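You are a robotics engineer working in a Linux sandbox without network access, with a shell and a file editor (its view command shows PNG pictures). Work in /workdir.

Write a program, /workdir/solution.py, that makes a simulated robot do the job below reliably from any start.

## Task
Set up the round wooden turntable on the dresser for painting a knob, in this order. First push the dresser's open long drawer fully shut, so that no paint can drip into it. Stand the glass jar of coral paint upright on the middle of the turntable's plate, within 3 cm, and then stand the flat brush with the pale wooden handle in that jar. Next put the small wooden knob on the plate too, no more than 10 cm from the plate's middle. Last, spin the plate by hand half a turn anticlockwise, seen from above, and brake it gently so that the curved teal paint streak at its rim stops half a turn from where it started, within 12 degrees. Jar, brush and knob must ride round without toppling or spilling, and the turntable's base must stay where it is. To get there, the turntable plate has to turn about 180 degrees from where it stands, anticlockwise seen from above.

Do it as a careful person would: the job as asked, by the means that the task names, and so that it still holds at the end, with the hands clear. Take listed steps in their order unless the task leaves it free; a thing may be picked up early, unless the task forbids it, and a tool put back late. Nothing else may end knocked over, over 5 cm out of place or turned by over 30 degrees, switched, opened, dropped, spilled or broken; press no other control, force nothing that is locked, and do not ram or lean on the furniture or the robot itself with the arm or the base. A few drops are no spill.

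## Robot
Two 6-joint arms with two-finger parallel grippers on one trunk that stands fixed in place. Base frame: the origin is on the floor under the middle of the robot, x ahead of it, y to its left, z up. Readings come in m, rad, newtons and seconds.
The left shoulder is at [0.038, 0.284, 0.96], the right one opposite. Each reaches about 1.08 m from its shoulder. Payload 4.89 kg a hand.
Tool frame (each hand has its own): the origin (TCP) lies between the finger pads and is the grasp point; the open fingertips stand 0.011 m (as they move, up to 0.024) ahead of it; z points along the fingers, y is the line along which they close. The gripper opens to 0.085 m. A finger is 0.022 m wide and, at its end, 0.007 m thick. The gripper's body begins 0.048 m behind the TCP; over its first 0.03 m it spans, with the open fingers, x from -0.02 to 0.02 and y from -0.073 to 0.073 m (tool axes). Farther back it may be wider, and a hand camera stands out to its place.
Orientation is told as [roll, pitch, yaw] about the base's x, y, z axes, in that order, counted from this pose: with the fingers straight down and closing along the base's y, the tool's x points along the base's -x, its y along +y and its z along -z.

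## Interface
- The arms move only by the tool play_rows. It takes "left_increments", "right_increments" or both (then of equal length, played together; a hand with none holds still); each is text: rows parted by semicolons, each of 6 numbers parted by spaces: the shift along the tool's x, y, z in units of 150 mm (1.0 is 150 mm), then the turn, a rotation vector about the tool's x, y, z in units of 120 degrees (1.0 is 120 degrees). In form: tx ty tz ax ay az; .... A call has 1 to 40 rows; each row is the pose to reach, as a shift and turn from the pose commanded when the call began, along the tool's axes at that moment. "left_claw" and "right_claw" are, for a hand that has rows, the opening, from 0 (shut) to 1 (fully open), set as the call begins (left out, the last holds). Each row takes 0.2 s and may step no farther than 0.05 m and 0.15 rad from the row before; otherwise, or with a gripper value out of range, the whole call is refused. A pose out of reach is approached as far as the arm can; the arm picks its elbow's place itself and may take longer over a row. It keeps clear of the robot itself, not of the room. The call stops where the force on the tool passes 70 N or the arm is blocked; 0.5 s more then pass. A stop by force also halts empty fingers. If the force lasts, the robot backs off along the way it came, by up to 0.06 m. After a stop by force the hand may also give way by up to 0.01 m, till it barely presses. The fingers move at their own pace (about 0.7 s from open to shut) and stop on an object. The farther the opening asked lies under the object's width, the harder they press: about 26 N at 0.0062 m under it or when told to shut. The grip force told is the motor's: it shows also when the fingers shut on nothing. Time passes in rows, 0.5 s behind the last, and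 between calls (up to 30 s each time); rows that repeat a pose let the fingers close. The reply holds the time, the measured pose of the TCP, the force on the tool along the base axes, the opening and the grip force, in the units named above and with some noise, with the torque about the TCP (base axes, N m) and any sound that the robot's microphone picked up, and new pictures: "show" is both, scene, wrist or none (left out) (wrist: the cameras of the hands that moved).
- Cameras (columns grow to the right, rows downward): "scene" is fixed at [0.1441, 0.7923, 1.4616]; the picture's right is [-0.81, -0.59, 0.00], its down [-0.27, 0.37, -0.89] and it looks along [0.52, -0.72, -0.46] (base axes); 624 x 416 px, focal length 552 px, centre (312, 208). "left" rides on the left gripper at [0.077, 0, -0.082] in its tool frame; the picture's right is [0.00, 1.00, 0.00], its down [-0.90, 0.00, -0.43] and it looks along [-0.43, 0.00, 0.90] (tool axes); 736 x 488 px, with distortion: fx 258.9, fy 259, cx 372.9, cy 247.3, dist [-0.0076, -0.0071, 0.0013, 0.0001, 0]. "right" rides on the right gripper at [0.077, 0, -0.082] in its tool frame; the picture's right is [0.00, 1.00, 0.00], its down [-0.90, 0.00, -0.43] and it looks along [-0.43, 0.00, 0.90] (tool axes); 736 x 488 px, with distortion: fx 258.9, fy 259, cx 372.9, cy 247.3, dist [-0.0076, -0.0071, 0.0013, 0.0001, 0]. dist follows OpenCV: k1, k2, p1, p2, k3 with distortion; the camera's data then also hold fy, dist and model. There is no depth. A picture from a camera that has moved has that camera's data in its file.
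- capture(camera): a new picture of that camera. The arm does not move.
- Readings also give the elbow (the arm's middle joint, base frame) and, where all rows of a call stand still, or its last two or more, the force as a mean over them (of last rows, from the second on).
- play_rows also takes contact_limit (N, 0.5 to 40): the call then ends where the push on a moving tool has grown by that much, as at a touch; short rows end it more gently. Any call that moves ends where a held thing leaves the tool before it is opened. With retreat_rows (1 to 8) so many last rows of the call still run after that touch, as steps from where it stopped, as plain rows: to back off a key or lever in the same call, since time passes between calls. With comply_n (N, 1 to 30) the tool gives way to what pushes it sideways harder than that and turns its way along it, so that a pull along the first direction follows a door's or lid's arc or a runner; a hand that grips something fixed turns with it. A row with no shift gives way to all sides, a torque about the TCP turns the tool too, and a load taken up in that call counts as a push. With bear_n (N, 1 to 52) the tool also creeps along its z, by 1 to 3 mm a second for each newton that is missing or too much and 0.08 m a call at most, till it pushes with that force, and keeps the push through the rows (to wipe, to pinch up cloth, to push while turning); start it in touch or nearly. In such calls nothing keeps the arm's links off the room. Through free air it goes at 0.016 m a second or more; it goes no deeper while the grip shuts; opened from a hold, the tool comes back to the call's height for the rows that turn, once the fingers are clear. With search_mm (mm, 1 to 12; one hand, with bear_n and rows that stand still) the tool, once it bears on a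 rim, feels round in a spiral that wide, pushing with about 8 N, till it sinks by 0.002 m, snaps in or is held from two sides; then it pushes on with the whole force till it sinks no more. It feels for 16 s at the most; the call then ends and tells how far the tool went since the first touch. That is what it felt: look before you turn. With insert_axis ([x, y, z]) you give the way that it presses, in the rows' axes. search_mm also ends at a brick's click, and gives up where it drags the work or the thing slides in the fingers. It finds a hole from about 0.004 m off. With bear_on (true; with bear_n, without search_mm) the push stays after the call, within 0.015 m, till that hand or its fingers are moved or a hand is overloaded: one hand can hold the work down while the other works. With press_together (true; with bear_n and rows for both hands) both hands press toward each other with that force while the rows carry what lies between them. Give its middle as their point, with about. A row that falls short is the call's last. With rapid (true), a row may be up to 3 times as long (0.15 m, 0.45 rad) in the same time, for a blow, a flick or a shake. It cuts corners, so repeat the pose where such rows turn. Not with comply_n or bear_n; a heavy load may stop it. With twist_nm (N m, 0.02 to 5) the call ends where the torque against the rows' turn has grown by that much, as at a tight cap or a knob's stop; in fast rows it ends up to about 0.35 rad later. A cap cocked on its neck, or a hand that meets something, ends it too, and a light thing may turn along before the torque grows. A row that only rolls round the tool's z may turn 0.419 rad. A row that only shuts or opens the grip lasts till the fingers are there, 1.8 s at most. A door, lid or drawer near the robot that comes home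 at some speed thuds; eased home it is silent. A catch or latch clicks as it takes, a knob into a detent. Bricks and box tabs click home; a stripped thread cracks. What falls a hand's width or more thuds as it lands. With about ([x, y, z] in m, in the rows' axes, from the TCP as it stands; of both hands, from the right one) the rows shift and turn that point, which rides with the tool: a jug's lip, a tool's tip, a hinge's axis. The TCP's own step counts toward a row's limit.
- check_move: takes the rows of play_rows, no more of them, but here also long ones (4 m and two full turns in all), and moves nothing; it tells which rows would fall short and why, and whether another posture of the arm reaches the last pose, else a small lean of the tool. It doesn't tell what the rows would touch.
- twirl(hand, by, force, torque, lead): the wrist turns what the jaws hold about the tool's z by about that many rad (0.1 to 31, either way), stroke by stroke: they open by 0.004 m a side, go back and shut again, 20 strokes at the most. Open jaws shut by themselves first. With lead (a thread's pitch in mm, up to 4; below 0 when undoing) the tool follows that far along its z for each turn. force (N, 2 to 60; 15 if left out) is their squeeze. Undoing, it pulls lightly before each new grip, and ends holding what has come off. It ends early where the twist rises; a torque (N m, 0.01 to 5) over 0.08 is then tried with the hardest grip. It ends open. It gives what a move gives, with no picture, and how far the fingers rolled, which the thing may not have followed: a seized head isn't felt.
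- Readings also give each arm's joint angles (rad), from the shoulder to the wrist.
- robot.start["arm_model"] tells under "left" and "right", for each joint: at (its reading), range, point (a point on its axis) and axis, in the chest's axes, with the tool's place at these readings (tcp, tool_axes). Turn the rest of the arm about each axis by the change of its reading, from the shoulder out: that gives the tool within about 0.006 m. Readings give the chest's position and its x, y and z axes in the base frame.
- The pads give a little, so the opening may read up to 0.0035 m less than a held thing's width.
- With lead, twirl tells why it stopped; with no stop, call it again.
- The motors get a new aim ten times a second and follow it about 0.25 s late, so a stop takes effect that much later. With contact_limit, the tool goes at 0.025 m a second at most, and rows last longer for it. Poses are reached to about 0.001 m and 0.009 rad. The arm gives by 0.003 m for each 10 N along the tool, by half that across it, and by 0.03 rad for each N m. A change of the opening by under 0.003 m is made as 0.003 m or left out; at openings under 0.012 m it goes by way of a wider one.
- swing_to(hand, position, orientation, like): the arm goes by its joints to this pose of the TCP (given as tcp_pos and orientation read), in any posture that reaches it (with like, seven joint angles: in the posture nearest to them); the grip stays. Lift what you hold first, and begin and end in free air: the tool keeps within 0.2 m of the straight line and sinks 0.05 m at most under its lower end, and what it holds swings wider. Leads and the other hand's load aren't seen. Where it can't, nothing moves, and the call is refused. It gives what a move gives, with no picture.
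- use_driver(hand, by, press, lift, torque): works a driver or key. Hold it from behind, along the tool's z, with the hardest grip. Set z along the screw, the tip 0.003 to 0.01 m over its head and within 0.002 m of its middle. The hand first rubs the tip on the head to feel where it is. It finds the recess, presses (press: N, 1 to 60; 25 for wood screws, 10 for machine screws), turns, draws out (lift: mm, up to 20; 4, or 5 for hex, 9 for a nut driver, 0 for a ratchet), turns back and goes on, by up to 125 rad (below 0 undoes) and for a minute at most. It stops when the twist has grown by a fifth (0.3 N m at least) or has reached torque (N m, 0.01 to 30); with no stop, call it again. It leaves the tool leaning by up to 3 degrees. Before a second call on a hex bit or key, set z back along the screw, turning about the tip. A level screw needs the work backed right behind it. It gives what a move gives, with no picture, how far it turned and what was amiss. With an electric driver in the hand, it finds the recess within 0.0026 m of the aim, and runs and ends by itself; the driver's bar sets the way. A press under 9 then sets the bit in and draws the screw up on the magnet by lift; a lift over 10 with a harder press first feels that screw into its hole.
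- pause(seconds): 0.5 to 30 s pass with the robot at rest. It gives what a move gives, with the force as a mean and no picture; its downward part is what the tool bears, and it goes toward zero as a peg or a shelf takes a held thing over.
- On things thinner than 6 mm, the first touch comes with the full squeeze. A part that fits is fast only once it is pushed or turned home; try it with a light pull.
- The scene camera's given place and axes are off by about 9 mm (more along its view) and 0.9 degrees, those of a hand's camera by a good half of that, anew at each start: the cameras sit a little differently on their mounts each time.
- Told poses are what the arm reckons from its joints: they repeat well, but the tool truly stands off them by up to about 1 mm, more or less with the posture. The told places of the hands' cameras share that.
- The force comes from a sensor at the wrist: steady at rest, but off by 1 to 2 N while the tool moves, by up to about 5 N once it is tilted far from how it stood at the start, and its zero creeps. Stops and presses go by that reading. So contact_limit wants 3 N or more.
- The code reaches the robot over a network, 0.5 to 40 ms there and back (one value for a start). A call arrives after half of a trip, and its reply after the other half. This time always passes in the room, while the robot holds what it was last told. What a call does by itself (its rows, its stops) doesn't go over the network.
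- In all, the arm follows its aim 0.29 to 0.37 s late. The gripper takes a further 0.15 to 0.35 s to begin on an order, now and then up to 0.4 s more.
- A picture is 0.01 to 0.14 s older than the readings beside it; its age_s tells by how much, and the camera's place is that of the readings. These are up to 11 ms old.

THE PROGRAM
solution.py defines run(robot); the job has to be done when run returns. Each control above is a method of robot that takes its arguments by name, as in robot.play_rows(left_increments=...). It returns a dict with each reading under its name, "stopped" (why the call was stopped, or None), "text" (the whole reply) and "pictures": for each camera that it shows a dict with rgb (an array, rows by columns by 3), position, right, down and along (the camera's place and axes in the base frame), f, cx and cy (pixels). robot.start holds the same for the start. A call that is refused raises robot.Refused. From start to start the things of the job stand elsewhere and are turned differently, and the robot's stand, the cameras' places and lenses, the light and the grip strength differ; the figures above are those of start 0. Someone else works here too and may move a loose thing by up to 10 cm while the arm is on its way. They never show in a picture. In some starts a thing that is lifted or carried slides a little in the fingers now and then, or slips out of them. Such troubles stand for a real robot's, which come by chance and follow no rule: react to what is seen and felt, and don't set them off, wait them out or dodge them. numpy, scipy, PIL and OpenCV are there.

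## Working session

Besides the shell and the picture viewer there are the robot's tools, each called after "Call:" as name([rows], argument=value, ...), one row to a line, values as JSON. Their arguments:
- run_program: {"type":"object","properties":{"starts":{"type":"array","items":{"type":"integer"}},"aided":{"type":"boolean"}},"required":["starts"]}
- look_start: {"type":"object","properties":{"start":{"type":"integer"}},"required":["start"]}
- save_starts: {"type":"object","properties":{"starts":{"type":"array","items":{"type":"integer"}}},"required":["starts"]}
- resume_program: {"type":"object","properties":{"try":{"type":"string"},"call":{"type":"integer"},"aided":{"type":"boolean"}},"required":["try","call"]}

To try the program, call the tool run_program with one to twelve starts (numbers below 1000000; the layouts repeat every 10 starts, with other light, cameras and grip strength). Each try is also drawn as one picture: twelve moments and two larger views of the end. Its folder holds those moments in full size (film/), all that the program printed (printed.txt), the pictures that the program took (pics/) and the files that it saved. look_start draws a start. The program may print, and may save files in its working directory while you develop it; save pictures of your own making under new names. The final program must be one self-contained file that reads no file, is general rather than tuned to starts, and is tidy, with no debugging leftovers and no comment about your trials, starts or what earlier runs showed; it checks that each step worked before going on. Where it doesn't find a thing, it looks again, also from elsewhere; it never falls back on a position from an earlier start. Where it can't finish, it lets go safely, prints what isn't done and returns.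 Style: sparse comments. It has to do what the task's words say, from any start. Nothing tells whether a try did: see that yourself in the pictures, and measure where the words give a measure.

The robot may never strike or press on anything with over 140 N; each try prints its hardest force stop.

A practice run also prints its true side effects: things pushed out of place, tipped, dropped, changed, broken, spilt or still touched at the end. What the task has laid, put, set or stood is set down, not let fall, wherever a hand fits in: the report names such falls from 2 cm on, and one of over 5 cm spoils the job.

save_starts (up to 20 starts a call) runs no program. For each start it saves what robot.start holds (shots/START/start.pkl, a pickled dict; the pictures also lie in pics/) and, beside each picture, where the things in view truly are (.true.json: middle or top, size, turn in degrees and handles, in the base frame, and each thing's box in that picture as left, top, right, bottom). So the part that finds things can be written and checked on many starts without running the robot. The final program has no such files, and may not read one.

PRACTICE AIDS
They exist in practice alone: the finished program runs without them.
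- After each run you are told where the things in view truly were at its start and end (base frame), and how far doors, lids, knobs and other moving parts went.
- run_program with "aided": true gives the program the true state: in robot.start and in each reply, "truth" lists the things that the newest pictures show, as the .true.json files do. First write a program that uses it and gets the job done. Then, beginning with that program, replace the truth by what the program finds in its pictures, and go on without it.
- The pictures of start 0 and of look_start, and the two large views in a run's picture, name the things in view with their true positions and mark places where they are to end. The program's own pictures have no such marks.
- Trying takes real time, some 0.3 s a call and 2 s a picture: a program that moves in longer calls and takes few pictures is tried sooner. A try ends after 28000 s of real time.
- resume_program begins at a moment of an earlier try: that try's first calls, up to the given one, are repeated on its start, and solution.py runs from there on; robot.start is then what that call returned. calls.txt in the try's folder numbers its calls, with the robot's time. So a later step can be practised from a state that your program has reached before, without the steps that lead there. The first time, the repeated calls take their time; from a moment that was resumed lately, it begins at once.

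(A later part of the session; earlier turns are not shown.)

View /tmp/m_scene0.png

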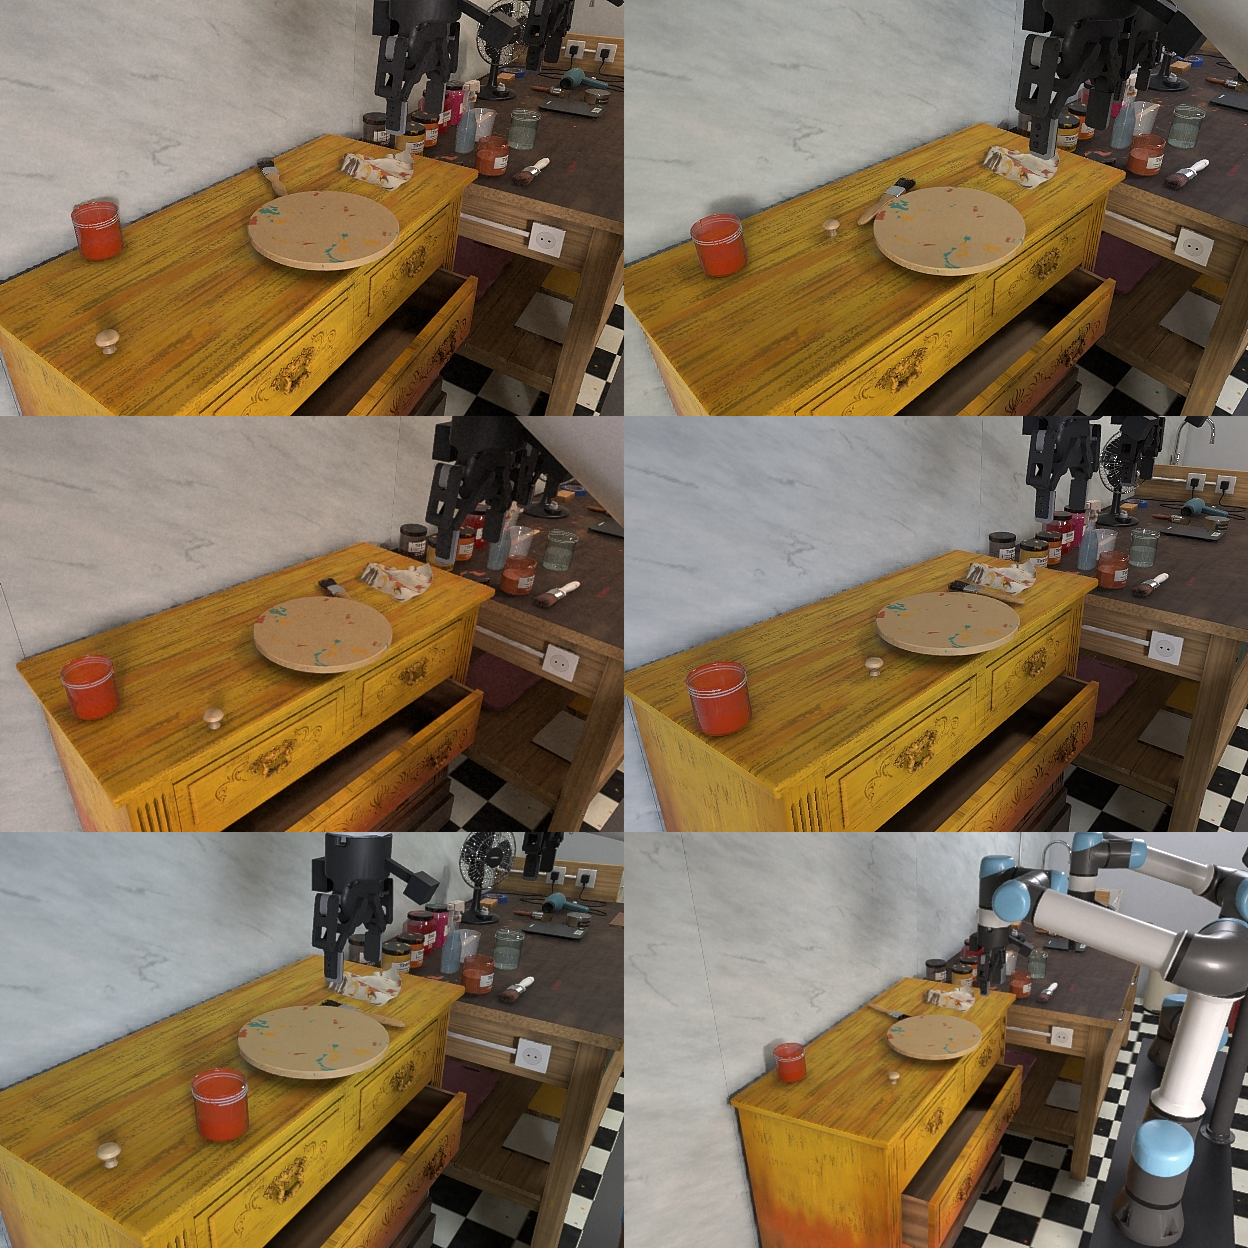

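View /tmp/m_scene1.png

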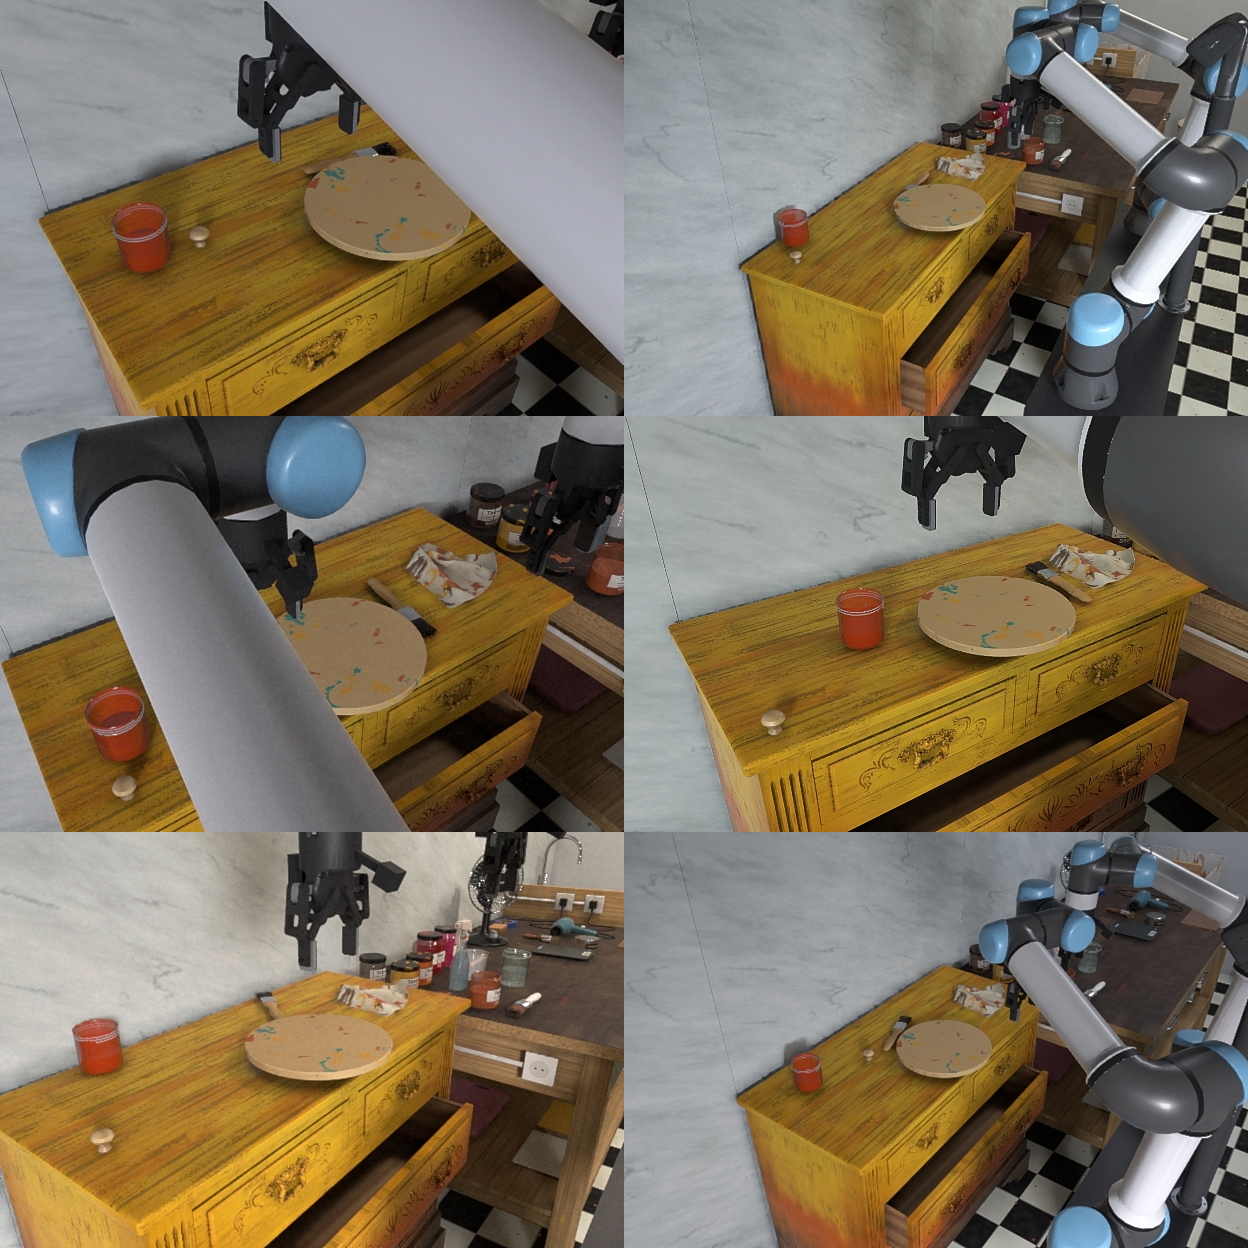

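```bash
cd /workdir; python3 -c "
from PIL import Image
import json
out=Image.new('RGB',(1500,1000))
k=0
for i,cam,name in [(3,'scene','mixing jar'),(8,'scene','mixing jar'),(4,'scene','mixing jar'),(9,'scene','wooden knob'),(8,'scene','flat brush'),(1,'scene','flat brush')]:
    im=Image.open(f'shots/{i}/pics/000_{cam}.png')
    for t in json.load(open(f'shots/{i}/pics/000_{cam}.true.json'))['things']:
        if t['name']==name:
            l,tp,r,b=t['box']; cx,cy=(l+r)/2,(tp+b)/2; h=max(r-l,b-tp)*0.65
            out.paste(im.crop((int(cx-h),int(cy-h),int(cx+h),int(cy+h))).resize((500,500),Image.BICUBIC),((k%3)*500,(k//3)*500))
    k+=1
out.save('/tmp/a.png')
"
```

```text
(no output)
```

View /tmp/a.png

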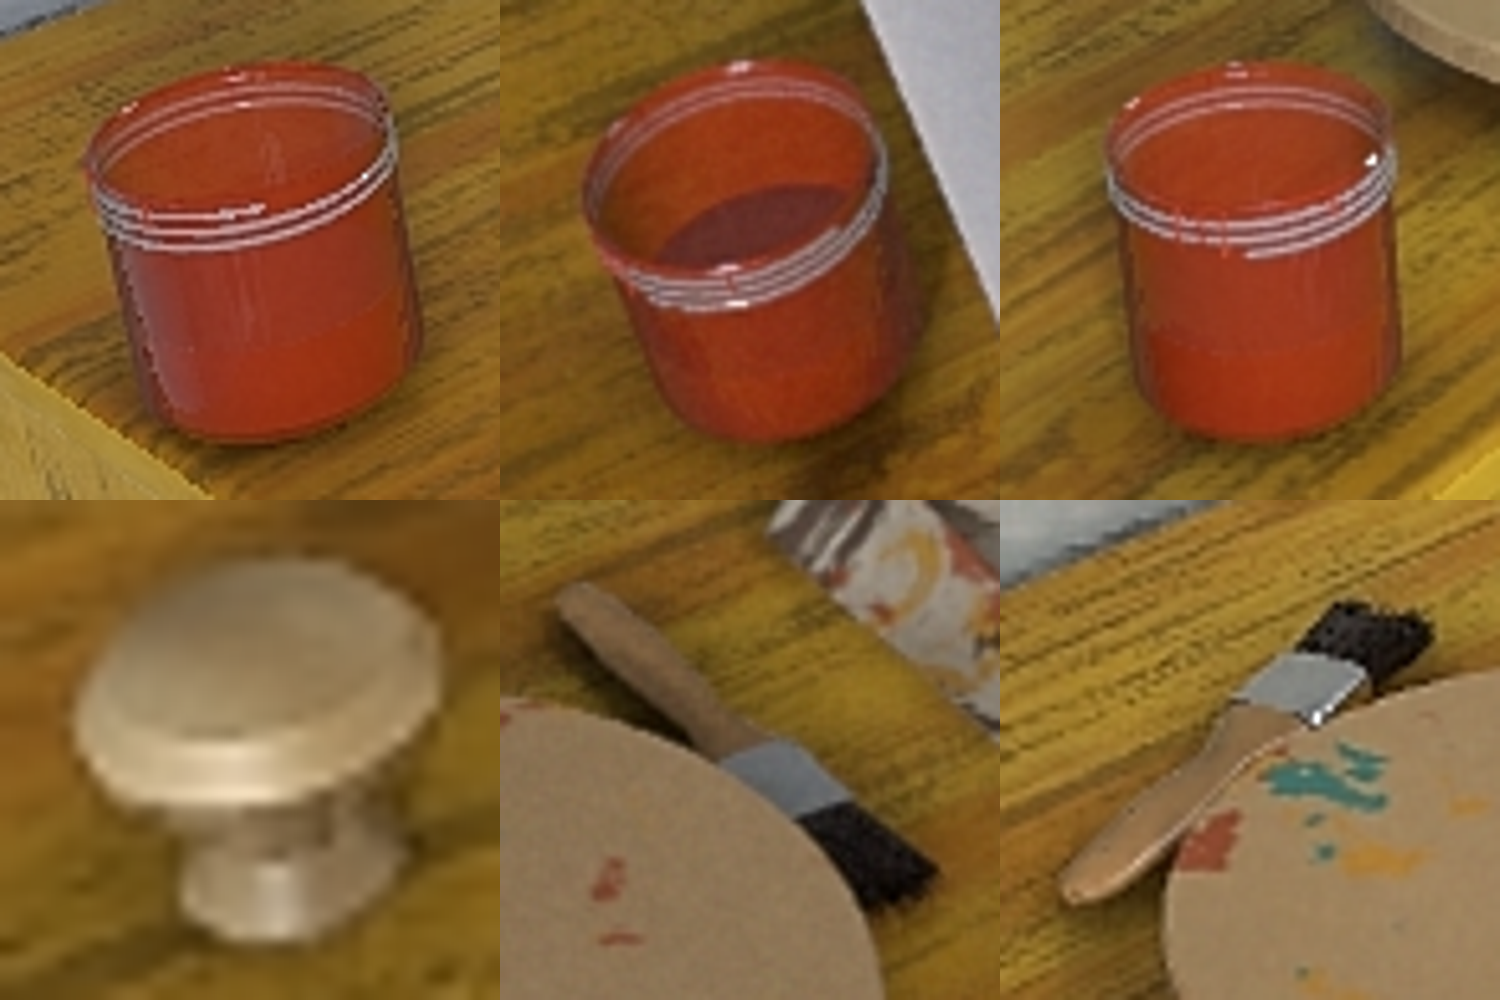

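View /tmp/m_left0.png

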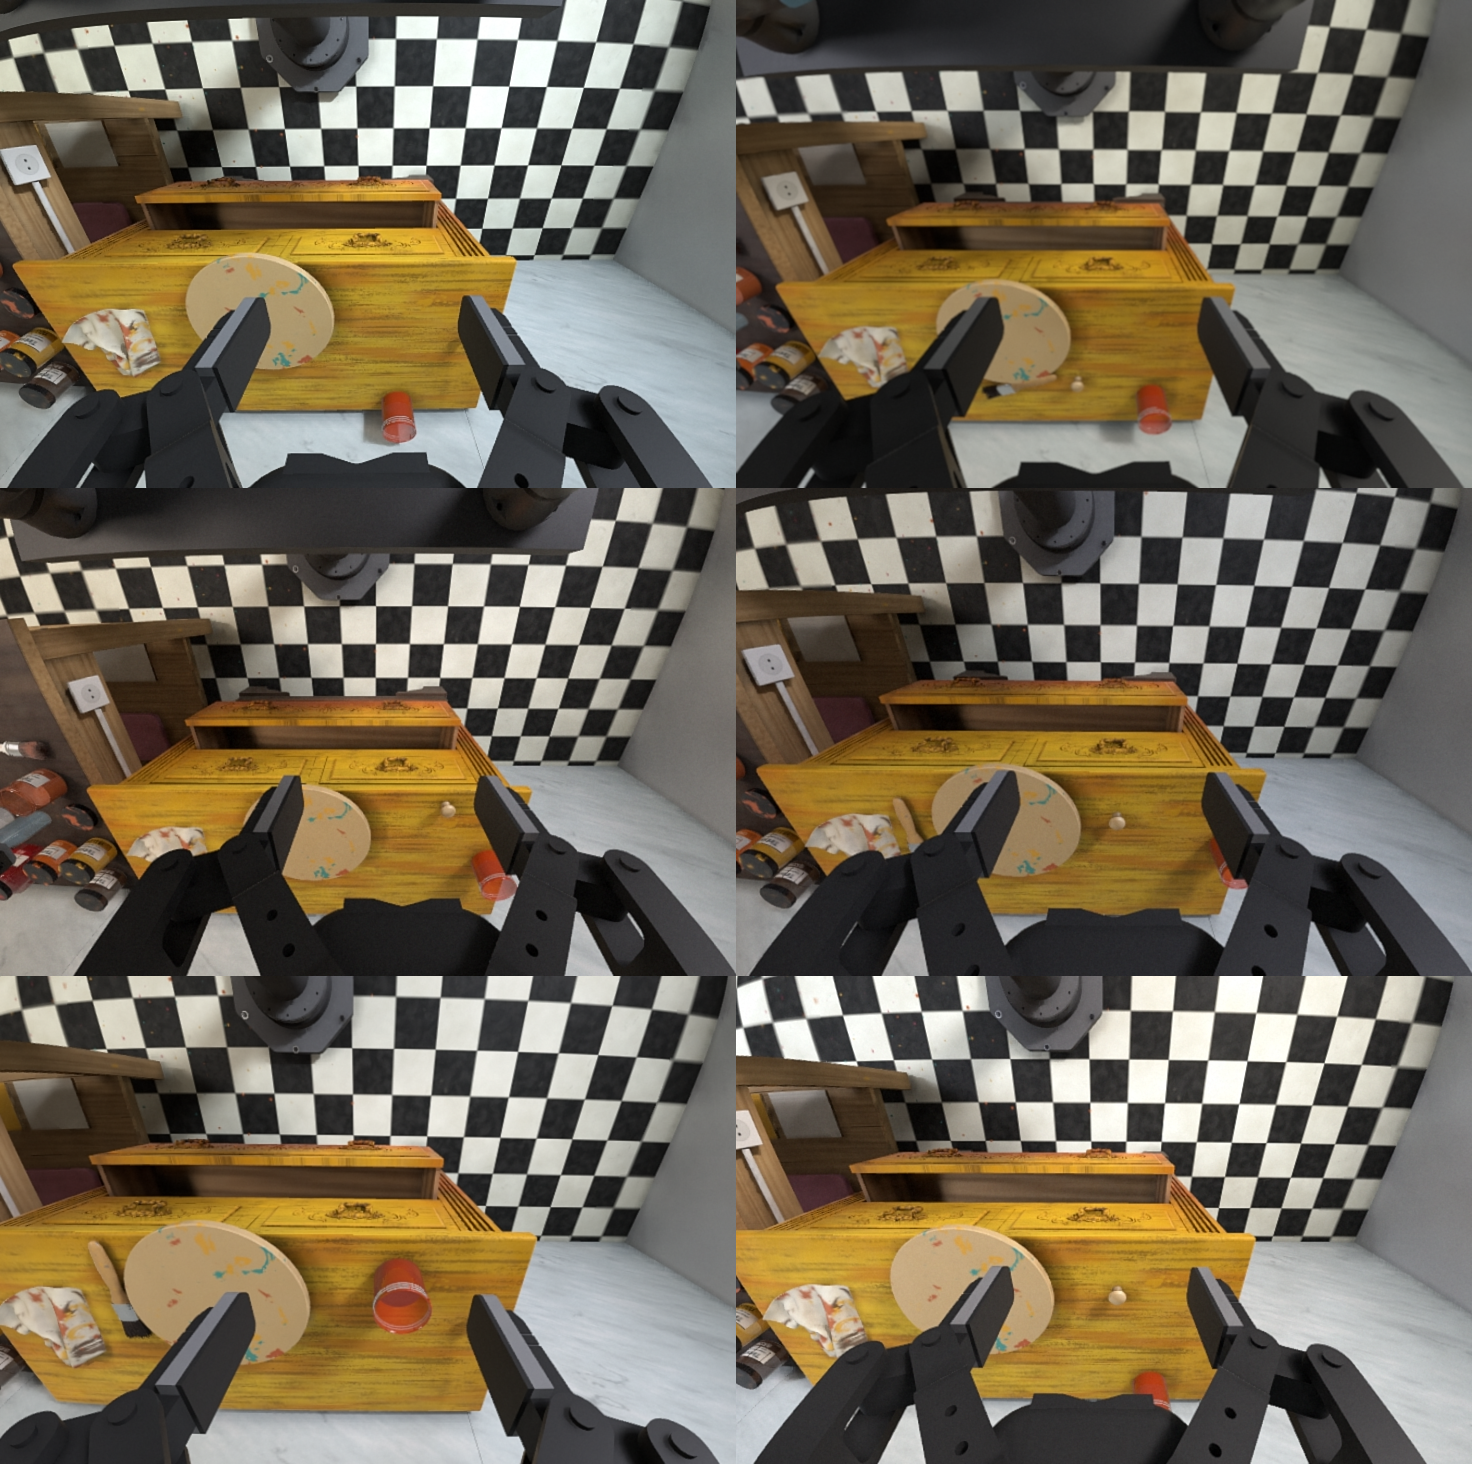

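```bash
cd /workdir; python3 -c "
import pickle, json, numpy as np
from scipy.spatial.transform import Rotation as Ro
np.set_printoptions(precision=4,suppress=True,linewidth=200)
R0=np.diag([-1.,1,-1])
for i in range(20):
    s=pickle.load(open(f'shots/{i}/start.pkl','rb'))
    for h in ['left','right']:
        p=s['pictures'][h]
        R=Ro.from_euler('xyz',s[h+'_orientation']).as_matrix()@R0
        print(i,h[0],R.T@(p['position']-s[h+'_tcp_pos']),R.T@p['along'],R.T@p['right'],p['f'],p['cx'],p['cy'],p['dist'],p['rgb'].shape, s[h+'_orientation'])
"
```

```text
0 l [ 0.0765  0.0001 -0.0808] [-0.4303  0.0005  0.9027] [-0.0017  1.     -0.0015] 258.9 372.9 247.3 [-0.0076 -0.0071  0.0013  0.0001  0.    ] (488, 736, 3) [0.0, -0.004, 0.0]
0 r [ 0.0757  0.0005 -0.0801] [-0.4311  0.0014  0.9023] [-0.001   1.     -0.0019] 258.9 372.9 247.3 [-0.0076 -0.0071  0.0013  0.0001  0.    ] (488, 736, 3) [0.0, 0.0, 0.0]
1 l [ 0.0773  0.     -0.0809] [-0.4302  0.0005  0.9028] [ 0.0002  1.     -0.0005] 258.9 372.9 247.3 [-0.0076 -0.0071  0.0013  0.0001  0.    ] (488, 736, 3) [0.0, 0.0, 0.0]
1 r [ 0.078   0.0001 -0.08  ] [-0.4301  0.0001  0.9028] [-0.0004  1.     -0.0003] 258.9 372.9 247.3 [-0.0076 -0.0071  0.0013  0.0001  0.    ] (488, 736, 3) [0.0, 0.0, 0.0]
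2 l [ 0.0769 -0.0002 -0.0808] [-0.4294  0.0006  0.903 ] [ 0.0007  1.     -0.0003] 258.9 372.9 247.3 [-0.0076 -0.0071  0.0013  0.0001  0.    ] (488, 736, 3) [-0.002, -0.004, -0.002]
2 r [ 0.0769 -0.0006 -0.0804] [-0.4315 -0.0002  0.9022] [0.     1.     0.0002] 258.9 372.9 247.3 [-0.0076 -0.0071  0.0013  0.0001  0.    ] (488, 736, 3) [0.002, 0.0, -0.004]
3 l [ 0.0772  0.     -0.0806] [-0.4307  0.0003  0.9025] [-0.0004  1.     -0.0005] 258.9 372.9 247.3 [-0.0076 -0.0071  0.0013  0.0001  0.    ] (488, 736, 3) [0.0, 0.0, 0.0]
3 r [ 0.0776 -0.0009 -0.0805] [-0.4296  0.0011  0.903 ] [ 0.0008  1.     -0.0009] 258.9 372.9 247.3 [-0.0076 -0.0071  0.0013  0.0001  0.    ] (488, 736, 3) [0.0, -0.002, -0.002]
4 l [ 0.0766  0.     -0.0809] [-0.4294  0.0007  0.9031] [-0.0005  1.     -0.0011] 258.9 372.9 247.3 [-0.0076 -0.0071  0.0013  0.0001  0.    ] (488, 736, 3) [0.0, 0.0, 0.0]
4 r [ 0.0763  0.0003 -0.0807] [-0.4299  0.0004  0.9029] [-0.0013  1.     -0.0011] 258.9 372.9 247.3 [-0.0076 -0.0071  0.0013  0.0001  0.    ] (488, 736, 3) [0.0, 0.0, 0.0]
5 l [ 0.077   0.     -0.0809] [-0.4293  0.0003  0.9031] [-0.0003  1.     -0.0006] 258.9 372.9 247.3 [-0.0076 -0.0071  0.0013  0.0001  0.    ] (488, 736, 3) [0.0, 0.0, 0.0]
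5 r [ 0.0777 -0.0011 -0.0803] [-0.4305  0.0007  0.9025] [ 0.0013  1.     -0.0002] 258.9 372.9 247.3 [-0.0076 -0.0071  0.0013  0.0001  0.    ] (488, 736, 3) [-0.002, 0.002, 0.0]
6 l [ 0.077  -0.0001 -0.0809] [-0.4311  0.0012  0.9022] [0.0032 1.     0.0002] 258.9 372.9 247.3 [-0.0076 -0.0071  0.0013  0.0001  0.    ] (488, 736, 3) [0.0, 0.0, 0.0]
6 r [ 0.0776 -0.0006 -0.0807] [-0.4307  0.0003  0.9025] [0.0031 1.     0.0011] 258.9 372.9 247.3 [-0.0076 -0.0071  0.0013  0.0001  0.    ] (488, 736, 3) [0.005, -0.002, 0.0]
7 l [ 0.077   0.     -0.0811] [-0.4296  0.0002  0.903 ] [-0.0005  1.     -0.0004] 258.9 372.9 247.3 [-0.0076 -0.0071  0.0013  0.0001  0.    ] (488, 736, 3) [0.0, 0.0, 0.0]
7 r [ 0.0779 -0.0001 -0.0802] [-0.4293 -0.0001  0.9032] [0.0006 1.     0.0003] 258.9 372.9 247.3 [-0.0076 -0.0071  0.0013  0.0001  0.    ] (488, 736, 3) [0.0, 0.0, 0.0]
8 l [ 0.0767 -0.0002 -0.0803] [-0.4303  0.0006  0.9027] [ 0.0011  1.     -0.0001] 258.9 372.9 247.3 [-0.0076 -0.0071  0.0013  0.0001  0.    ] (488, 736, 3) [0.0, 0.0, 0.0]
8 r [ 0.0746 -0.0008 -0.0762] [-0.4296  0.0006  0.903 ] [ 0.0006  1.     -0.0003] 258.9 372.9 247.3 [-0.0076 -0.0071  0.0013  0.0001  0.    ] (488, 736, 3) [0.0, 0.0, 0.0]
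9 l [ 0.077   0.0001 -0.0808] [-0.4311 -0.0007  0.9023] [0.0002 1.     0.0009] 258.9 372.9 247.3 [-0.0076 -0.0071  0.0013  0.0001  0.    ] (488, 736, 3) [0.0, 0.002, 0.0]
9 r [ 0.0761  0.0005 -0.08  ] [-0.4305 -0.001   0.9026] [0.     1.     0.0012] 258.9 372.9 247.3 [-0.0076 -0.0071  0.0013  0.0001  0.    ] (488, 736, 3) [0.002, 0.0, 0.0]
10 l [ 0.0768  0.0002 -0.0806] [-0.4298 -0.0003  0.9029] [0.0003 1.     0.0005] 258.9 372.9 247.3 [-0.0076 -0.0071  0.0013  0.0001  0.    ] (488, 736, 3) [0.0, 0.0, 0.0]
10 r [ 0.0761  0.0007 -0.0802] [-0.4287  0.0008  0.9035] [-0.      1.     -0.0009] 258.9 372.9 247.3 [-0.0076 -0.0071  0.0013  0.0001  0.    ] (488, 736, 3) [0.0, -0.002, 0.0]
11 l [ 0.0769 -0.0002 -0.0809] [-0.4304  0.0008  0.9027] [-0.0017  1.     -0.0016] 258.9 372.9 247.3 [-0.0076 -0.0071  0.0013  0.0001  0.    ] (488, 736, 3) [-0.002, -0.002, -0.003]
11 r [ 0.0774 -0.0011 -0.0802] [-0.4314  0.0008  0.9022] [-0.0016  1.     -0.0017] 258.9 372.9 247.3 [-0.0076 -0.0071  0.0013  0.0001  0.    ] (488, 736, 3) [0.0, 0.0, 0.0]
12 l [ 0.0769 -0.0002 -0.0812] [-0.4305  0.0003  0.9026] [ 0.0001  1.     -0.0003] 258.9 372.9 247.3 [-0.0076 -0.0071  0.0013  0.0001  0.    ] (488, 736, 3) [0.0, 0.0, -0.002]
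12 r [ 0.0771 -0.0006 -0.0806] [-0.4299 -0.0009  0.9029] [-0.0012  1.      0.0004] 258.9 372.9 247.3 [-0.0076 -0.0071  0.0013  0.0001  0.    ] (488, 736, 3) [0.0, 0.0, 0.002]
13 l [ 0.0768 -0.0004 -0.081 ] [-0.43    0.001   0.9029] [ 0.001   1.     -0.0007] 258.9 372.9 247.3 [-0.0076 -0.0071  0.0013  0.0001  0.    ] (488, 736, 3) [0.0, -0.002, -0.002]
13 r [ 0.0767 -0.0011 -0.0805] [-0.4291  0.0006  0.9033] [ 0.0002  1.     -0.0005] 258.9 372.9 247.3 [-0.0076 -0.0071  0.0013  0.0001  0.    ] (488, 736, 3) [0.0, -0.002, 0.0]
14 l [ 0.0773  0.0003 -0.0809] [-0.4301 -0.0015  0.9027] [-0.0019  1.      0.0007] 258.9 372.9 247.3 [-0.0076 -0.0071  0.0013  0.0001  0.    ] (488, 736, 3) [0.002, 0.0, 0.0]
14 r [ 0.0774  0.0003 -0.0804] [-0.4291 -0.0011  0.9033] [-0.0014  1.      0.0005] 258.9 372.9 247.3 [-0.0076 -0.0071  0.0013  0.0001  0.    ] (488, 736, 3) [0.002, -0.002, 0.0]
15 l [ 0.0772  0.0002 -0.0805] [-0.4314 -0.0002  0.9022] [-0.0002  1.      0.0002] 258.9 372.9 247.3 [-0.0076 -0.0071  0.0013  0.0001  0.    ] (488, 736, 3) [0.0, 0.0, 0.0]
15 r [ 0.0764  0.0012 -0.0799] [-0.4316 -0.0005  0.902 ] [0.     1.     0.0006] 258.9 372.9 247.3 [-0.0076 -0.0071  0.0013  0.0001  0.    ] (488, 736, 3) [0.0, 0.0, 0.0]
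16 l [ 0.0768  0.0001 -0.0805] [-0.4304  0.0004  0.9027] [ 0.0009  1.     -0.    ] 258.9 372.9 247.3 [-0.0076 -0.0071  0.0013  0.0001  0.    ] (488, 736, 3) [0.0, -0.002, -0.002]
16 r [ 0.0764  0.0013 -0.0802] [-0.4295 -0.0001  0.903 ] [-0.0009  1.     -0.0003] 258.9 372.9 247.3 [-0.0076 -0.0071  0.0013  0.0001  0.    ] (488, 736, 3) [0.0, 0.0, 0.0]
17 l [ 0.077  -0.0001 -0.081 ] [-0.4305  0.0011  0.9027] [ 0.0003  1.     -0.0011] 258.9 372.9 247.3 [-0.0076 -0.0071  0.0013  0.0001  0.    ] (488, 736, 3) [0.0, -0.002, 0.0]
17 r [ 0.0778 -0.0009 -0.0802] [-0.4311  0.0013  0.9023] [ 0.0003  1.     -0.0012] 258.9 372.9 247.3 [-0.0076 -0.0071  0.0013  0.0001  0.    ] (488, 736, 3) [0.0, 0.0, 0.0]
18 l [ 0.0767  0.     -0.0809] [-0.4316  0.0014  0.902 ] [-0.0005  1.     -0.0017] 258.9 372.9 247.3 [-0.0076 -0.0071  0.0013  0.0001  0.    ] (488, 736, 3) [0.0, 0.0, 0.0]
18 r [ 0.0755 -0.0006 -0.0801] [-0.431   0.002   0.9024] [-0.0002  1.     -0.0023] 258.9 372.9 247.3 [-0.0076 -0.0071  0.0013  0.0001  0.    ] (488, 736, 3) [0.0, 0.0, 0.0]
19 l [ 0.077  -0.0001 -0.0808] [-0.4308  0.0003  0.9025] [0.0013 1.     0.0003] 258.9 372.9 247.3 [-0.0076 -0.0071  0.0013  0.0001  0.    ] (488, 736, 3) [0.0, 0.0, 0.0]
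19 r [ 0.0771 -0.0009 -0.08  ] [-0.4302  0.0003  0.9027] [0.003  1.     0.0011] 258.9 372.9 247.3 [-0.0076 -0.0071  0.0013  0.0001  0.    ] (488, 736, 3) [0.002, 0.0, -0.002]
```

```bash
mkdir -p /workdir/dev && cd /workdir/dev && cat > p1_base.py <<'EOF'
import itertools
import math

import cv2
import numpy as np
from scipy import ndimage
from scipy.optimize import least_squares
from scipy.spatial.transform import Rotation

HANDS = ("left", "right")
X, Y, Z = np.eye(3)
FINGERS_DOWN = np.diag([-1.0, 1.0, -1.0])
deg = math.radians


class Trouble(Exception):
    """A step that could not be done."""


# ---------------------------------------------------------------- geometry

def unit(v):
    v = np.asarray(v, float)
    return v / np.linalg.norm(v)


def wrap(a):
    return (a + math.pi) % (2 * math.pi) - math.pi


def heading(a):
    return np.array([math.cos(a), math.sin(a), 0.0])


def bearing(v):
    return math.atan2(v[1], v[0])


def cross(a, b):
    return np.array([a[1] * b[2] - a[2] * b[1], a[2] * b[0] - a[0] * b[2], a[0] * b[1] - a[1] * b[0]])


def turn(axis, angle):
    return cv2.Rodrigues(np.asarray(axis, float) * angle)[0]


def rotvec(R):
    return Rotation.from_matrix(R).as_rotvec()


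def pose(R=np.eye(3), p=(0, 0, 0)):
    T = np.eye(4)
    T[:3, :3], T[:3, 3] = R, p
    return T


def inverse(T):
    return pose(T[:3, :3].T, -T[:3, :3].T @ T[:3, 3])


def apply(T, points):
    return np.asarray(points) @ T[:3, :3].T + T[:3, 3]


def shifted(T, by):
    return pose(T[:3, :3], T[:3, 3] + by)


def tool(p, yaw=0.0, tilt=0.0, roll=0.0):
    """Tool pose whose fingers lean by tilt from straight down toward the heading yaw."""
    return pose(turn(Z, yaw) @ turn(Y, -tilt) @ FINGERS_DOWN @ turn(Z, roll), p)


def gap(A, B):
    return np.linalg.norm(B[:3, 3] - A[:3, 3]), np.linalg.norm(rotvec(A[:3, :3].T @ B[:3, :3]))


def blend(A, B, s):
    R = A[:3, :3] @ turn(rotvec(A[:3, :3].T @ B[:3, :3]), s)
    return pose(R, A[:3, 3] + s * (B[:3, 3] - A[:3, 3]))


def resample(path, step, step_turn, ease=False, count=None):
    """Poses along a polyline of poses, without its first one."""
    spans = [max(d / step, a / step_turn, 1e-9) for d, a in (gap(A, B) for A, B in zip(path, path[1:]))]
    marks = np.concatenate([[0], np.cumsum(spans)])
    count = count or max(1, math.ceil(marks[-1] * (1.5 if ease else 1)))
    s = np.arange(1, count + 1) / count
    if ease:
        s = s * s * (3 - 2 * s)
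    out = []
    for at in s * marks[-1]:
        i = min(np.searchsorted(marks, at, "right") - 1, len(spans) - 1)
        out.append(blend(path[i], path[i + 1], (at - marks[i]) / spans[i]))
    return out


def angle_about(axis, a, b):
    return math.atan2(axis @ cross(a, b), a @ b - (axis @ a) * (axis @ b))


# ---------------------------------------------------------------- arm model

class Arm:
    """Kinematics of a six-joint arm whose second to fourth axes are parallel."""

    REAL = [0, 1, 3, 4, 5, 6]

    def __init__(self, model, chest):
        self.rest = np.array(model["at"])[self.REAL]
        self.low, self.high = np.array(model["range"])[self.REAL].T
        self.point = apply(chest, np.array(model["point"])[self.REAL])
        self.axis = np.array([unit(chest[:3, :3] @ model["axis"][i]) for i in self.REAL])
        axes = Rotation.from_matrix(np.array(model["tool_axes"]).T).as_matrix()
        self.tcp = chest @ pose(axes, model["tcp"])
        self.base = self.point[0]
        z = self.tcp[:3, 2]
        self.hand_length = (self.tcp[:3, 3] - self.point[4]) @ z
        self.wrist = self.tcp[:3, 3] - self.hand_length * z

    def frames(self, q):
        """Displacement of each link from the model's posture."""
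        out, T = [], np.eye(4)
        for a, p, d in zip(self.axis, self.point, q - self.rest):
            R = turn(a, d)
            T = T @ pose(R, p - R @ p)
            out.append(T)
        return out

    def forward(self, q):
        return self.frames(q)[-1] @ self.tcp

    def solve(self, T, like):
        """Joint angles for pose T in the posture of like, or None."""
        a, p, n = self.axis, self.point, self.axis[1]
        wrist = T[:3, 3] - self.hand_length * T[:3, 2] - self.base
        side = (self.wrist - self.base) @ n
        if math.hypot(*wrist[:2]) < abs(side) + 0.05:
            return None
        d = np.zeros(6)
        ahead = cross(n, Z)
        d[0] = a[0][2] * wrap(bearing(wrist) - math.asin(side / math.hypot(*wrist[:2])) - bearing(ahead))
        undo = turn(a[0], -d[0])
        R, wrist = undo @ T[:3, :3], undo @ wrist + self.base
        across = cross(n, R[:, 2])
        if np.linalg.norm(across) < 0.02:
            return None
        across = unit(across) * np.sign(cross(n, self.tcp[:3, 2]) @ a[4]) * np.sign(like[4] * self.rest[4])
        total = angle_about(n, a[4], across)
        R = turn(n, -total) @ R
        d[4] = angle_about(a[4], self.tcp[:3, 2], R[:, 2])
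        d[5] = angle_about(a[5], self.tcp[:3, 0], turn(a[4], -d[4]) @ R[:, 0])
        flat = lambda v: v - (v @ n) * n
        upper, fore = flat(p[2] - p[1]), flat(p[3] - p[2])
        goal = flat(wrist - turn(n, total) @ (self.wrist - p[3]) - p[1])
        c = (goal @ goal - upper @ upper - fore @ fore) / (2 * math.sqrt((upper @ upper) * (fore @ fore)))
        if abs(c) > 1:
            return None
        bent = angle_about(n, upper, fore)
        d[2] = math.copysign(math.acos(c), bent) - bent
        d[1] = angle_about(n, upper + turn(n, d[2]) @ fore, goal)
        d[3] = (total - d[1] - d[2]) * np.sign(a[3] @ n)
        d[2] *= np.sign(a[2] @ n)
        middle = (self.low + self.high) / 2
        q = middle + wrap(self.rest + d - middle)
        return q if np.all(q > self.low + 0.05) and np.all(q < self.high - 0.05) else None
EOF
cat > t_kin.py <<'EOF'
exec(open('p1_base.py').read())
import pickle,time
np.set_printoptions(precision=4,suppress=True,linewidth=200)
s=pickle.load(open('../shots/0/start.pkl','rb'))
chest=pose(np.array(s['chest axes']).T,s['chest position'])
rng=np.random.default_rng(0)
for h in HANDS:
    A=Arm(s['arm_model'][h],chest)
    print(A.hand_length,A.wrist,A.tcp)
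    err=[];t=time.time()
    for k in range(500):
        q=A.rest+rng.uniform(-1,1,6)*[.6,.6,.8,1,1.2,2.4]
        if k%2: q[4]*=-1
        T=A.forward(q); q2=A.solve(T,q)
        if q2 is not None: err.append([np.abs(q2-q).max(),*gap(T,A.forward(q2))])
    print(len(err),np.percentile(err,[50,90,99],axis=0),time.time()-t)
    for i in (4,7):
        s2=pickle.load(open(f'../shots/{i}/start.pkl','rb'))
        q=np.array(s2[h+'_joint angles'])[Arm.REAL]
        print(A.forward(q)[:3,3],s2[h+'_tcp_pos'])
    for tilt in (-30,-15,0,15,30,45,60,75,90):
        for r in np.arange(1.2,0.4,-0.005):
            q=A.solve(tool(A.base*[1,1,0]+[r,0,0.92],0,deg(tilt)),A.rest)
            if q is not None and q[2]>0.3: print(tilt,round(r,3),q);break
EOF
python3 t_kin.py
```

```text
0.2420742023062798 [0.416  0.2267 1.5183] [[-1.      0.0007  0.0028  0.4166]
 [ 0.0007  1.      0.0002  0.2267]
 [-0.0028  0.0002 -1.      1.2762]
 [ 0.      0.      0.      1.    ]]
417 [[0.0001 0.     0.    ]
 [0.0002 0.     0.    ]
 [1.8538 0.0001 0.    ]] 0.16723871231079102
[0.4734 0.3003 1.2049] [0.4736, 0.3002, 1.2045]
[0.3285 0.2075 1.3055] [0.3281, 0.2075, 1.3057]
-30 0.75 [-0.1548  1.1252  0.3536  0.9604  1.6477 -0.1342]
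-15 0.82 [-0.1528  1.1391  0.3253  1.2055  1.61   -0.1475]
0 0.89 [-0.1515  1.157   0.3339  1.491   1.5707 -0.1513]
15 0.955 [-0.1511  1.1845  0.3654  1.8089  1.5318 -0.1459]
30 1.015 [-0.1508  1.2639  0.3279  2.1106  1.4956 -0.1307]
45 1.055 [-0.1526  1.3291  0.3458  2.4546  1.4632 -0.1082]
60 1.075 [-0.1558  1.4091  0.3505  2.8016  1.4361 -0.0784]
75 1.075 [-0.1604  1.5166  0.3034  3.1259  1.4161 -0.0419]
90 1.045 [-0.1681  1.5737  0.3585  3.5031  1.4029 -0.0001]
0.24198442236672096 [ 0.375  -0.0983  1.5269] [[-1.      0.0001 -0.0005  0.3749]
 [ 0.0001  1.      0.0006 -0.0982]
 [ 0.0005  0.0006 -1.      1.2849]
 [ 0.      0.      0.      1.    ]]
425 [[0.0002 0.0001 0.0001]
 [0.0005 0.0001 0.0001]
 [0.0013 0.0002 0.0001]] 0.16604208946228027
[ 0.3732 -0.1059  1.2707] [0.3739, -0.1057, 1.2704]
[ 0.36   -0.1427  1.283 ] [0.3605, -0.1427, 1.283]
-30 0.75 [-0.1543  1.1246  0.3547  0.9608  1.6479 -0.134 ]
-15 0.82 [-0.1522  1.1385  0.3265  1.2061  1.6102 -0.1472]
0 0.89 [-0.151   1.1567  0.3349  1.4915  1.5709 -0.1511]
15 0.955 [-0.1506  1.1843  0.366   1.8093  1.532  -0.1456]
30 1.015 [-0.1503  1.2639  0.3282  2.1107  1.4959 -0.1305]
45 1.055 [-0.152   1.3295  0.3455  2.4544  1.4635 -0.108 ]
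60 1.075 [-0.1553  1.4098  0.3495  2.8011  1.4364 -0.0781]
75 1.075 [-0.1598  1.5177  0.3016  3.125   1.4164 -0.0417]
90 1.045 [-0.1675  1.5749  0.3564  3.502   1.4032  0.0001]
```

```bash
cd /workdir/dev && cat > x_hand.py <<'EOF'

import pickle
np.set_printoptions(precision=4,suppress=True,linewidth=200)
class Bot:
    def __init__(self, robot):
        self.robot=robot; self.last=robot.start
        s=robot.start
        self.log=[]
        if 'arm_model' in s:
            chest=pose(np.array(s['chest axes']).T,s['chest position'])
            self.arm={h:Arm(s['arm_model'][h],chest) for h in HANDS}
        self.cmd={h:self.tcp(h) for h in HANDS}
    def tcp(self,h):
        return pose(Rotation.from_euler('xyz',self.last[h+'_orientation']).as_matrix()@FINGERS_DOWN,self.last[h+'_tcp_pos'])
    def q(self,h): return np.array(self.last[h+'_joint angles'])[Arm.REAL]
    def rows(self,h,poses):
        inv=inverse(self.cmd[h]); out=[]
        for T in poses:
            D=inv@T
            out.append(' '.join(f'{v:.5f}' for v in [*(D[:3,3]/0.15),*(rotvec(D[:3,:3])/deg(120))]))
        return ';'.join(out)
    def play(self,plans,claw=None,**kw):
        n=len(next(iter(plans.values())))
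        for i in range(0,n,40):
            args={h+'_increments':self.rows(h,p[i:i+40]) for h,p in plans.items()}
            if claw is not None: args.update({h+'_claw':claw/0.085 for h in plans})
            self.last=self.robot.play_rows(**args,**kw)
            for h,p in plans.items():
                self.cmd[h]=self.tcp(h) if self.last['stopped'] else p[i:i+40][-1]
            if self.last['stopped']:
                print('STOP',self.last['stopped']); break
        return self.last
    def move(self,h,*path,step=0.04,st=0.12,ease=False,**kw):
        return self.play({h:resample([self.cmd[h],*path],step,st,ease)},**kw)
    def both(self,goals,**kw):
        n=max(len(resample([self.cmd[h],g],0.04,0.12)) for h,g in goals.items())
        return self.play({h:resample([self.cmd[h],g],0.04,0.12,count=n) for h,g in goals.items()},**kw)
    def snap(self,h,tag=''):
        r=self.last=self.robot.capture(camera=h)
        self.log.append(dict(hand=h,tag=tag,pic=r['pictures'][h],tcp=self.tcp(h) if h!='scene' else None,cmd=self.cmd.get(h),truth=r.get('truth'),opening=r.get(h+'_opening')))
        return r['pictures'][h]
    def say(self,h,tag=''):
        r=self.last
        print(tag,h,'t',r['time'],'p',r[h+'_tcp_pos'],'o',r[h+'_orientation'],'F',r[h+'_contact_force'],'M',r[h+'_moment'],'open',r[h+'_opening'],r[h+'_gripper_force'],'err',self.tcp(h)[:3,3]-self.cmd[h][:3,3],rotvec(self.tcp(h)[:3,:3]@self.cmd[h][:3,:3].T))
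    def dump(self): pickle.dump(self.log,open('log.pkl','wb'))
EOF
cat > e1.py <<'EOF'

def run(robot):
    b=Bot(robot)
    views=[((0.56,0.27,1.25),0,25,0),((0.62,0.20,1.18),20,5,0),((0.58,0.36,1.16),-25,35,0),((0.66,0.30,1.15),0,15,55),((0.66,0.30,1.15),0,15,-55),((0.56,0.27,1.25),0,25,0)]
    for p,yaw,tilt,roll in views:
        goals={'left':tool(p,deg(yaw),deg(tilt),deg(roll)),'right':tool((p[0],0.02-p[1],p[2]),-deg(yaw),deg(tilt),-deg(roll))}
        b.both(goals)
        for h in HANDS:
            b.say(h,'moved'); b.snap(h); b.say(h,'snap')
    print(b.last['text'])
    print(b.last.keys())
    b.dump()
EOF
cat p1_base.py x_hand.py e1.py > ../solution.py
```

```text
(no output)
```

Call:
run_program(starts=[0,1], aided=true)

```text
start 0: the program crashed; ended at 2 s after 2 calls; force stops 0; side effects: none; picture: runs/002_start0/film.png
truly, at the start (base frame, m): middle dresser drawer middle [0.688, 0.0, 0.544], slid to 0.1 (shut 0.0, open 0.3); mixing jar middle [1.026, 0.295, 0.948], turned 147.0 degrees; turntable top [0.71, 0.0, 0.941], turned -90.0 degrees; flat brush middle [0.97, -0.151, 0.913], turned -37.0 degrees; wooden knob middle [0.769, 0.457, 0.92], turned -159.0 degrees; turntable plate middle [0.71, 0.0, 0.933], turned to -0.0 degrees (shut 0.0, open 360.0)
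truly, at the end (base frame, m): middle dresser drawer middle [0.688, 0.0, 0.544], slid to 0.1 (shut 0.0, open 0.3); mixing jar middle [1.026, 0.295, 0.948], turned 147.0 degrees; turntable top [0.71, 0.0, 0.941], turned -90.0 degrees; flat brush middle [0.97, -0.151, 0.913], turned -37.0 degrees; wooden knob middle [0.769, 0.457, 0.92], turned -159.0 degrees; turntable plate middle [0.71, 0.0, 0.933], turned to -0.0 degrees (shut 0.0, open 360.0); cotton rag middle [0.816, -0.361, 0.916], its own corners [[0.834, -0.351, 0.907], [0.922, -0.413, 0.906], [0.782, -0.476, 0.933], [0.71, -0.272, 0.908]], 52% lying open
truly, parts that move: middle dresser drawer slides from 0 (shut) to 300 (open) mm: 100 at the start, 100 to 100 on the way, 100 at the end; turntable plate turns from 0 (shut) to 360 (open) degrees: -0 at the start, -0 to -0 on the way, -0 at the end
moved left t 2.0 p [0.5593, 0.2703, 1.2499] o [0.0, -0.435, -0.002] F [1.9, -1.2, 1.0] M [0.12, 0.33, 0.08] open 0.0851 0.1 err [-0.0007  0.0003 -0.0001] [ 0.      0.0013 -0.002 ]
Traceback (most recent call last):
  File "solution.py", line 220, in run
    b.say(h,'moved'); b.snap(h); b.say(h,'snap')
                      ~~~~~~^^^
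  File "solution.py", line 206, in snap
    self.log.append(dict(hand=h,tag=tag,pic=r['pictures'][h],tcp=self.tcp(h) if h!='scene' else None,cmd=self.cmd.get(h),truth=r.get('truth'),opening=r.get(h+'_opening')))
                                                                 ~~~~~~~~^^^
  File "solution.py", line 180, in tcp
    return pose(Rotation.from_euler('xyz',self.last[h+'_orientation']).as_matrix()@FINGERS_DOWN,self.last[h+'_tcp_pos'])
                                          ~~~~~~~~~^^^^^^^^^^^^^^^^^^
KeyError: 'left_orientation'

start 1: the program crashed; ended at 2 s after 2 calls; force stops 0; side effects: none; picture: runs/002_start1/film.png
truly, at the start (base frame, m): middle dresser drawer middle [0.688, -0.05, 0.544], slid to 0.1 (shut 0.0, open 0.3); mixing jar middle [0.947, 0.307, 0.948], turned 175.0 degrees; turntable top [0.71, -0.05, 0.941], turned -90.0 degrees; flat brush middle [0.902, -0.049, 0.913], turned -71.0 degrees; wooden knob middle [0.887, 0.108, 0.92], turned -32.0 degrees; turntable plate middle [0.71, -0.05, 0.933], turned to -0.0 degrees (shut 0.0, open 360.0)
truly, at the end (base frame, m): middle dresser drawer middle [0.688, -0.05, 0.544], slid to 0.1 (shut 0.0, open 0.3); mixing jar middle [0.947, 0.307, 0.948], turned 175.0 degrees; turntable top [0.71, -0.05, 0.941], turned -90.0 degrees; flat brush middle [0.902, -0.049, 0.913], turned -71.0 degrees; wooden knob middle [0.887, 0.108, 0.92], turned -32.0 degrees; turntable plate middle [0.71, -0.05, 0.933], turned to -0.0 degrees (shut 0.0, open 360.0)
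truly, parts that move: middle dresser drawer slides from 0 (shut) to 300 (open) mm: 100 at the start, 100 to 100 on the way, 100 at the end; turntable plate turns from 0 (shut) to 360 (open) degrees: -0 at the start, -0 to -0 on the way, -0 at the end
moved left t 2.1 p [0.5598, 0.2705, 1.2504] o [0.0, -0.429, -0.004] F [-0.7, 0.5, 0.0] M [-0.05, -0.13, -0.04] open 0.0853 0.1 err [-0.0002  0.0005  0.0004] [ 0.      0.0073 -0.004 ]
Traceback (most recent call last):
  File "solution.py", line 220, in run
    b.say(h,'moved'); b.snap(h); b.say(h,'snap')
                      ~~~~~~^^^
  File "solution.py", line 206, in snap
    self.log.append(dict(hand=h,tag=tag,pic=r['pictures'][h],tcp=self.tcp(h) if h!='scene' else None,cmd=self.cmd.get(h),truth=r.get('truth'),opening=r.get(h+'_opening')))
                                                                 ~~~~~~~~^^^
  File "solution.py", line 180, in tcp
    return pose(Rotation.from_euler('xyz',self.last[h+'_orientation']).as_matrix()@FINGERS_DOWN,self.last[h+'_tcp_pos'])
                                          ~~~~~~~~~^^^^^^^^^^^^^^^^^^
KeyError: 'left_orientation'
```

```bash
cd /workdir/dev && python3 - <<'EOF'
s=open('x_hand.py').read()
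s=s.replace("r=self.last=self.robot.capture(camera=h)","r=self.robot.capture(camera=h); self.cap=r")
s=s.replace("opening=r.get(h+'_opening')","opening=self.last.get(h+'_opening')")
open('x_hand.py','w').write(s)
s=open('e1.py').read()
s=s.replace("b.say(h,'moved'); b.snap(h); b.say(h,'snap')","b.snap(h)")
s=s.replace("    print(b.last['text'])\n    print(b.last.keys())","    print(b.last['text']); print(b.cap['text']); print(b.cap.keys(), b.last.keys())\n    for l in b.log:\n        p=l['pic']; C=pose(np.array([p['right'],p['down'],p['along']]).T,p['position']); D=inverse(l['cmd'])@C; print(l['hand'],D[:3,3],D[:3,2],D[:3,0],p['age_s'])")
open('e1.py','w').write(s)
EOF
cat p1_base.py x_hand.py e1.py > ../solution.py
```

```text
(no output)
```

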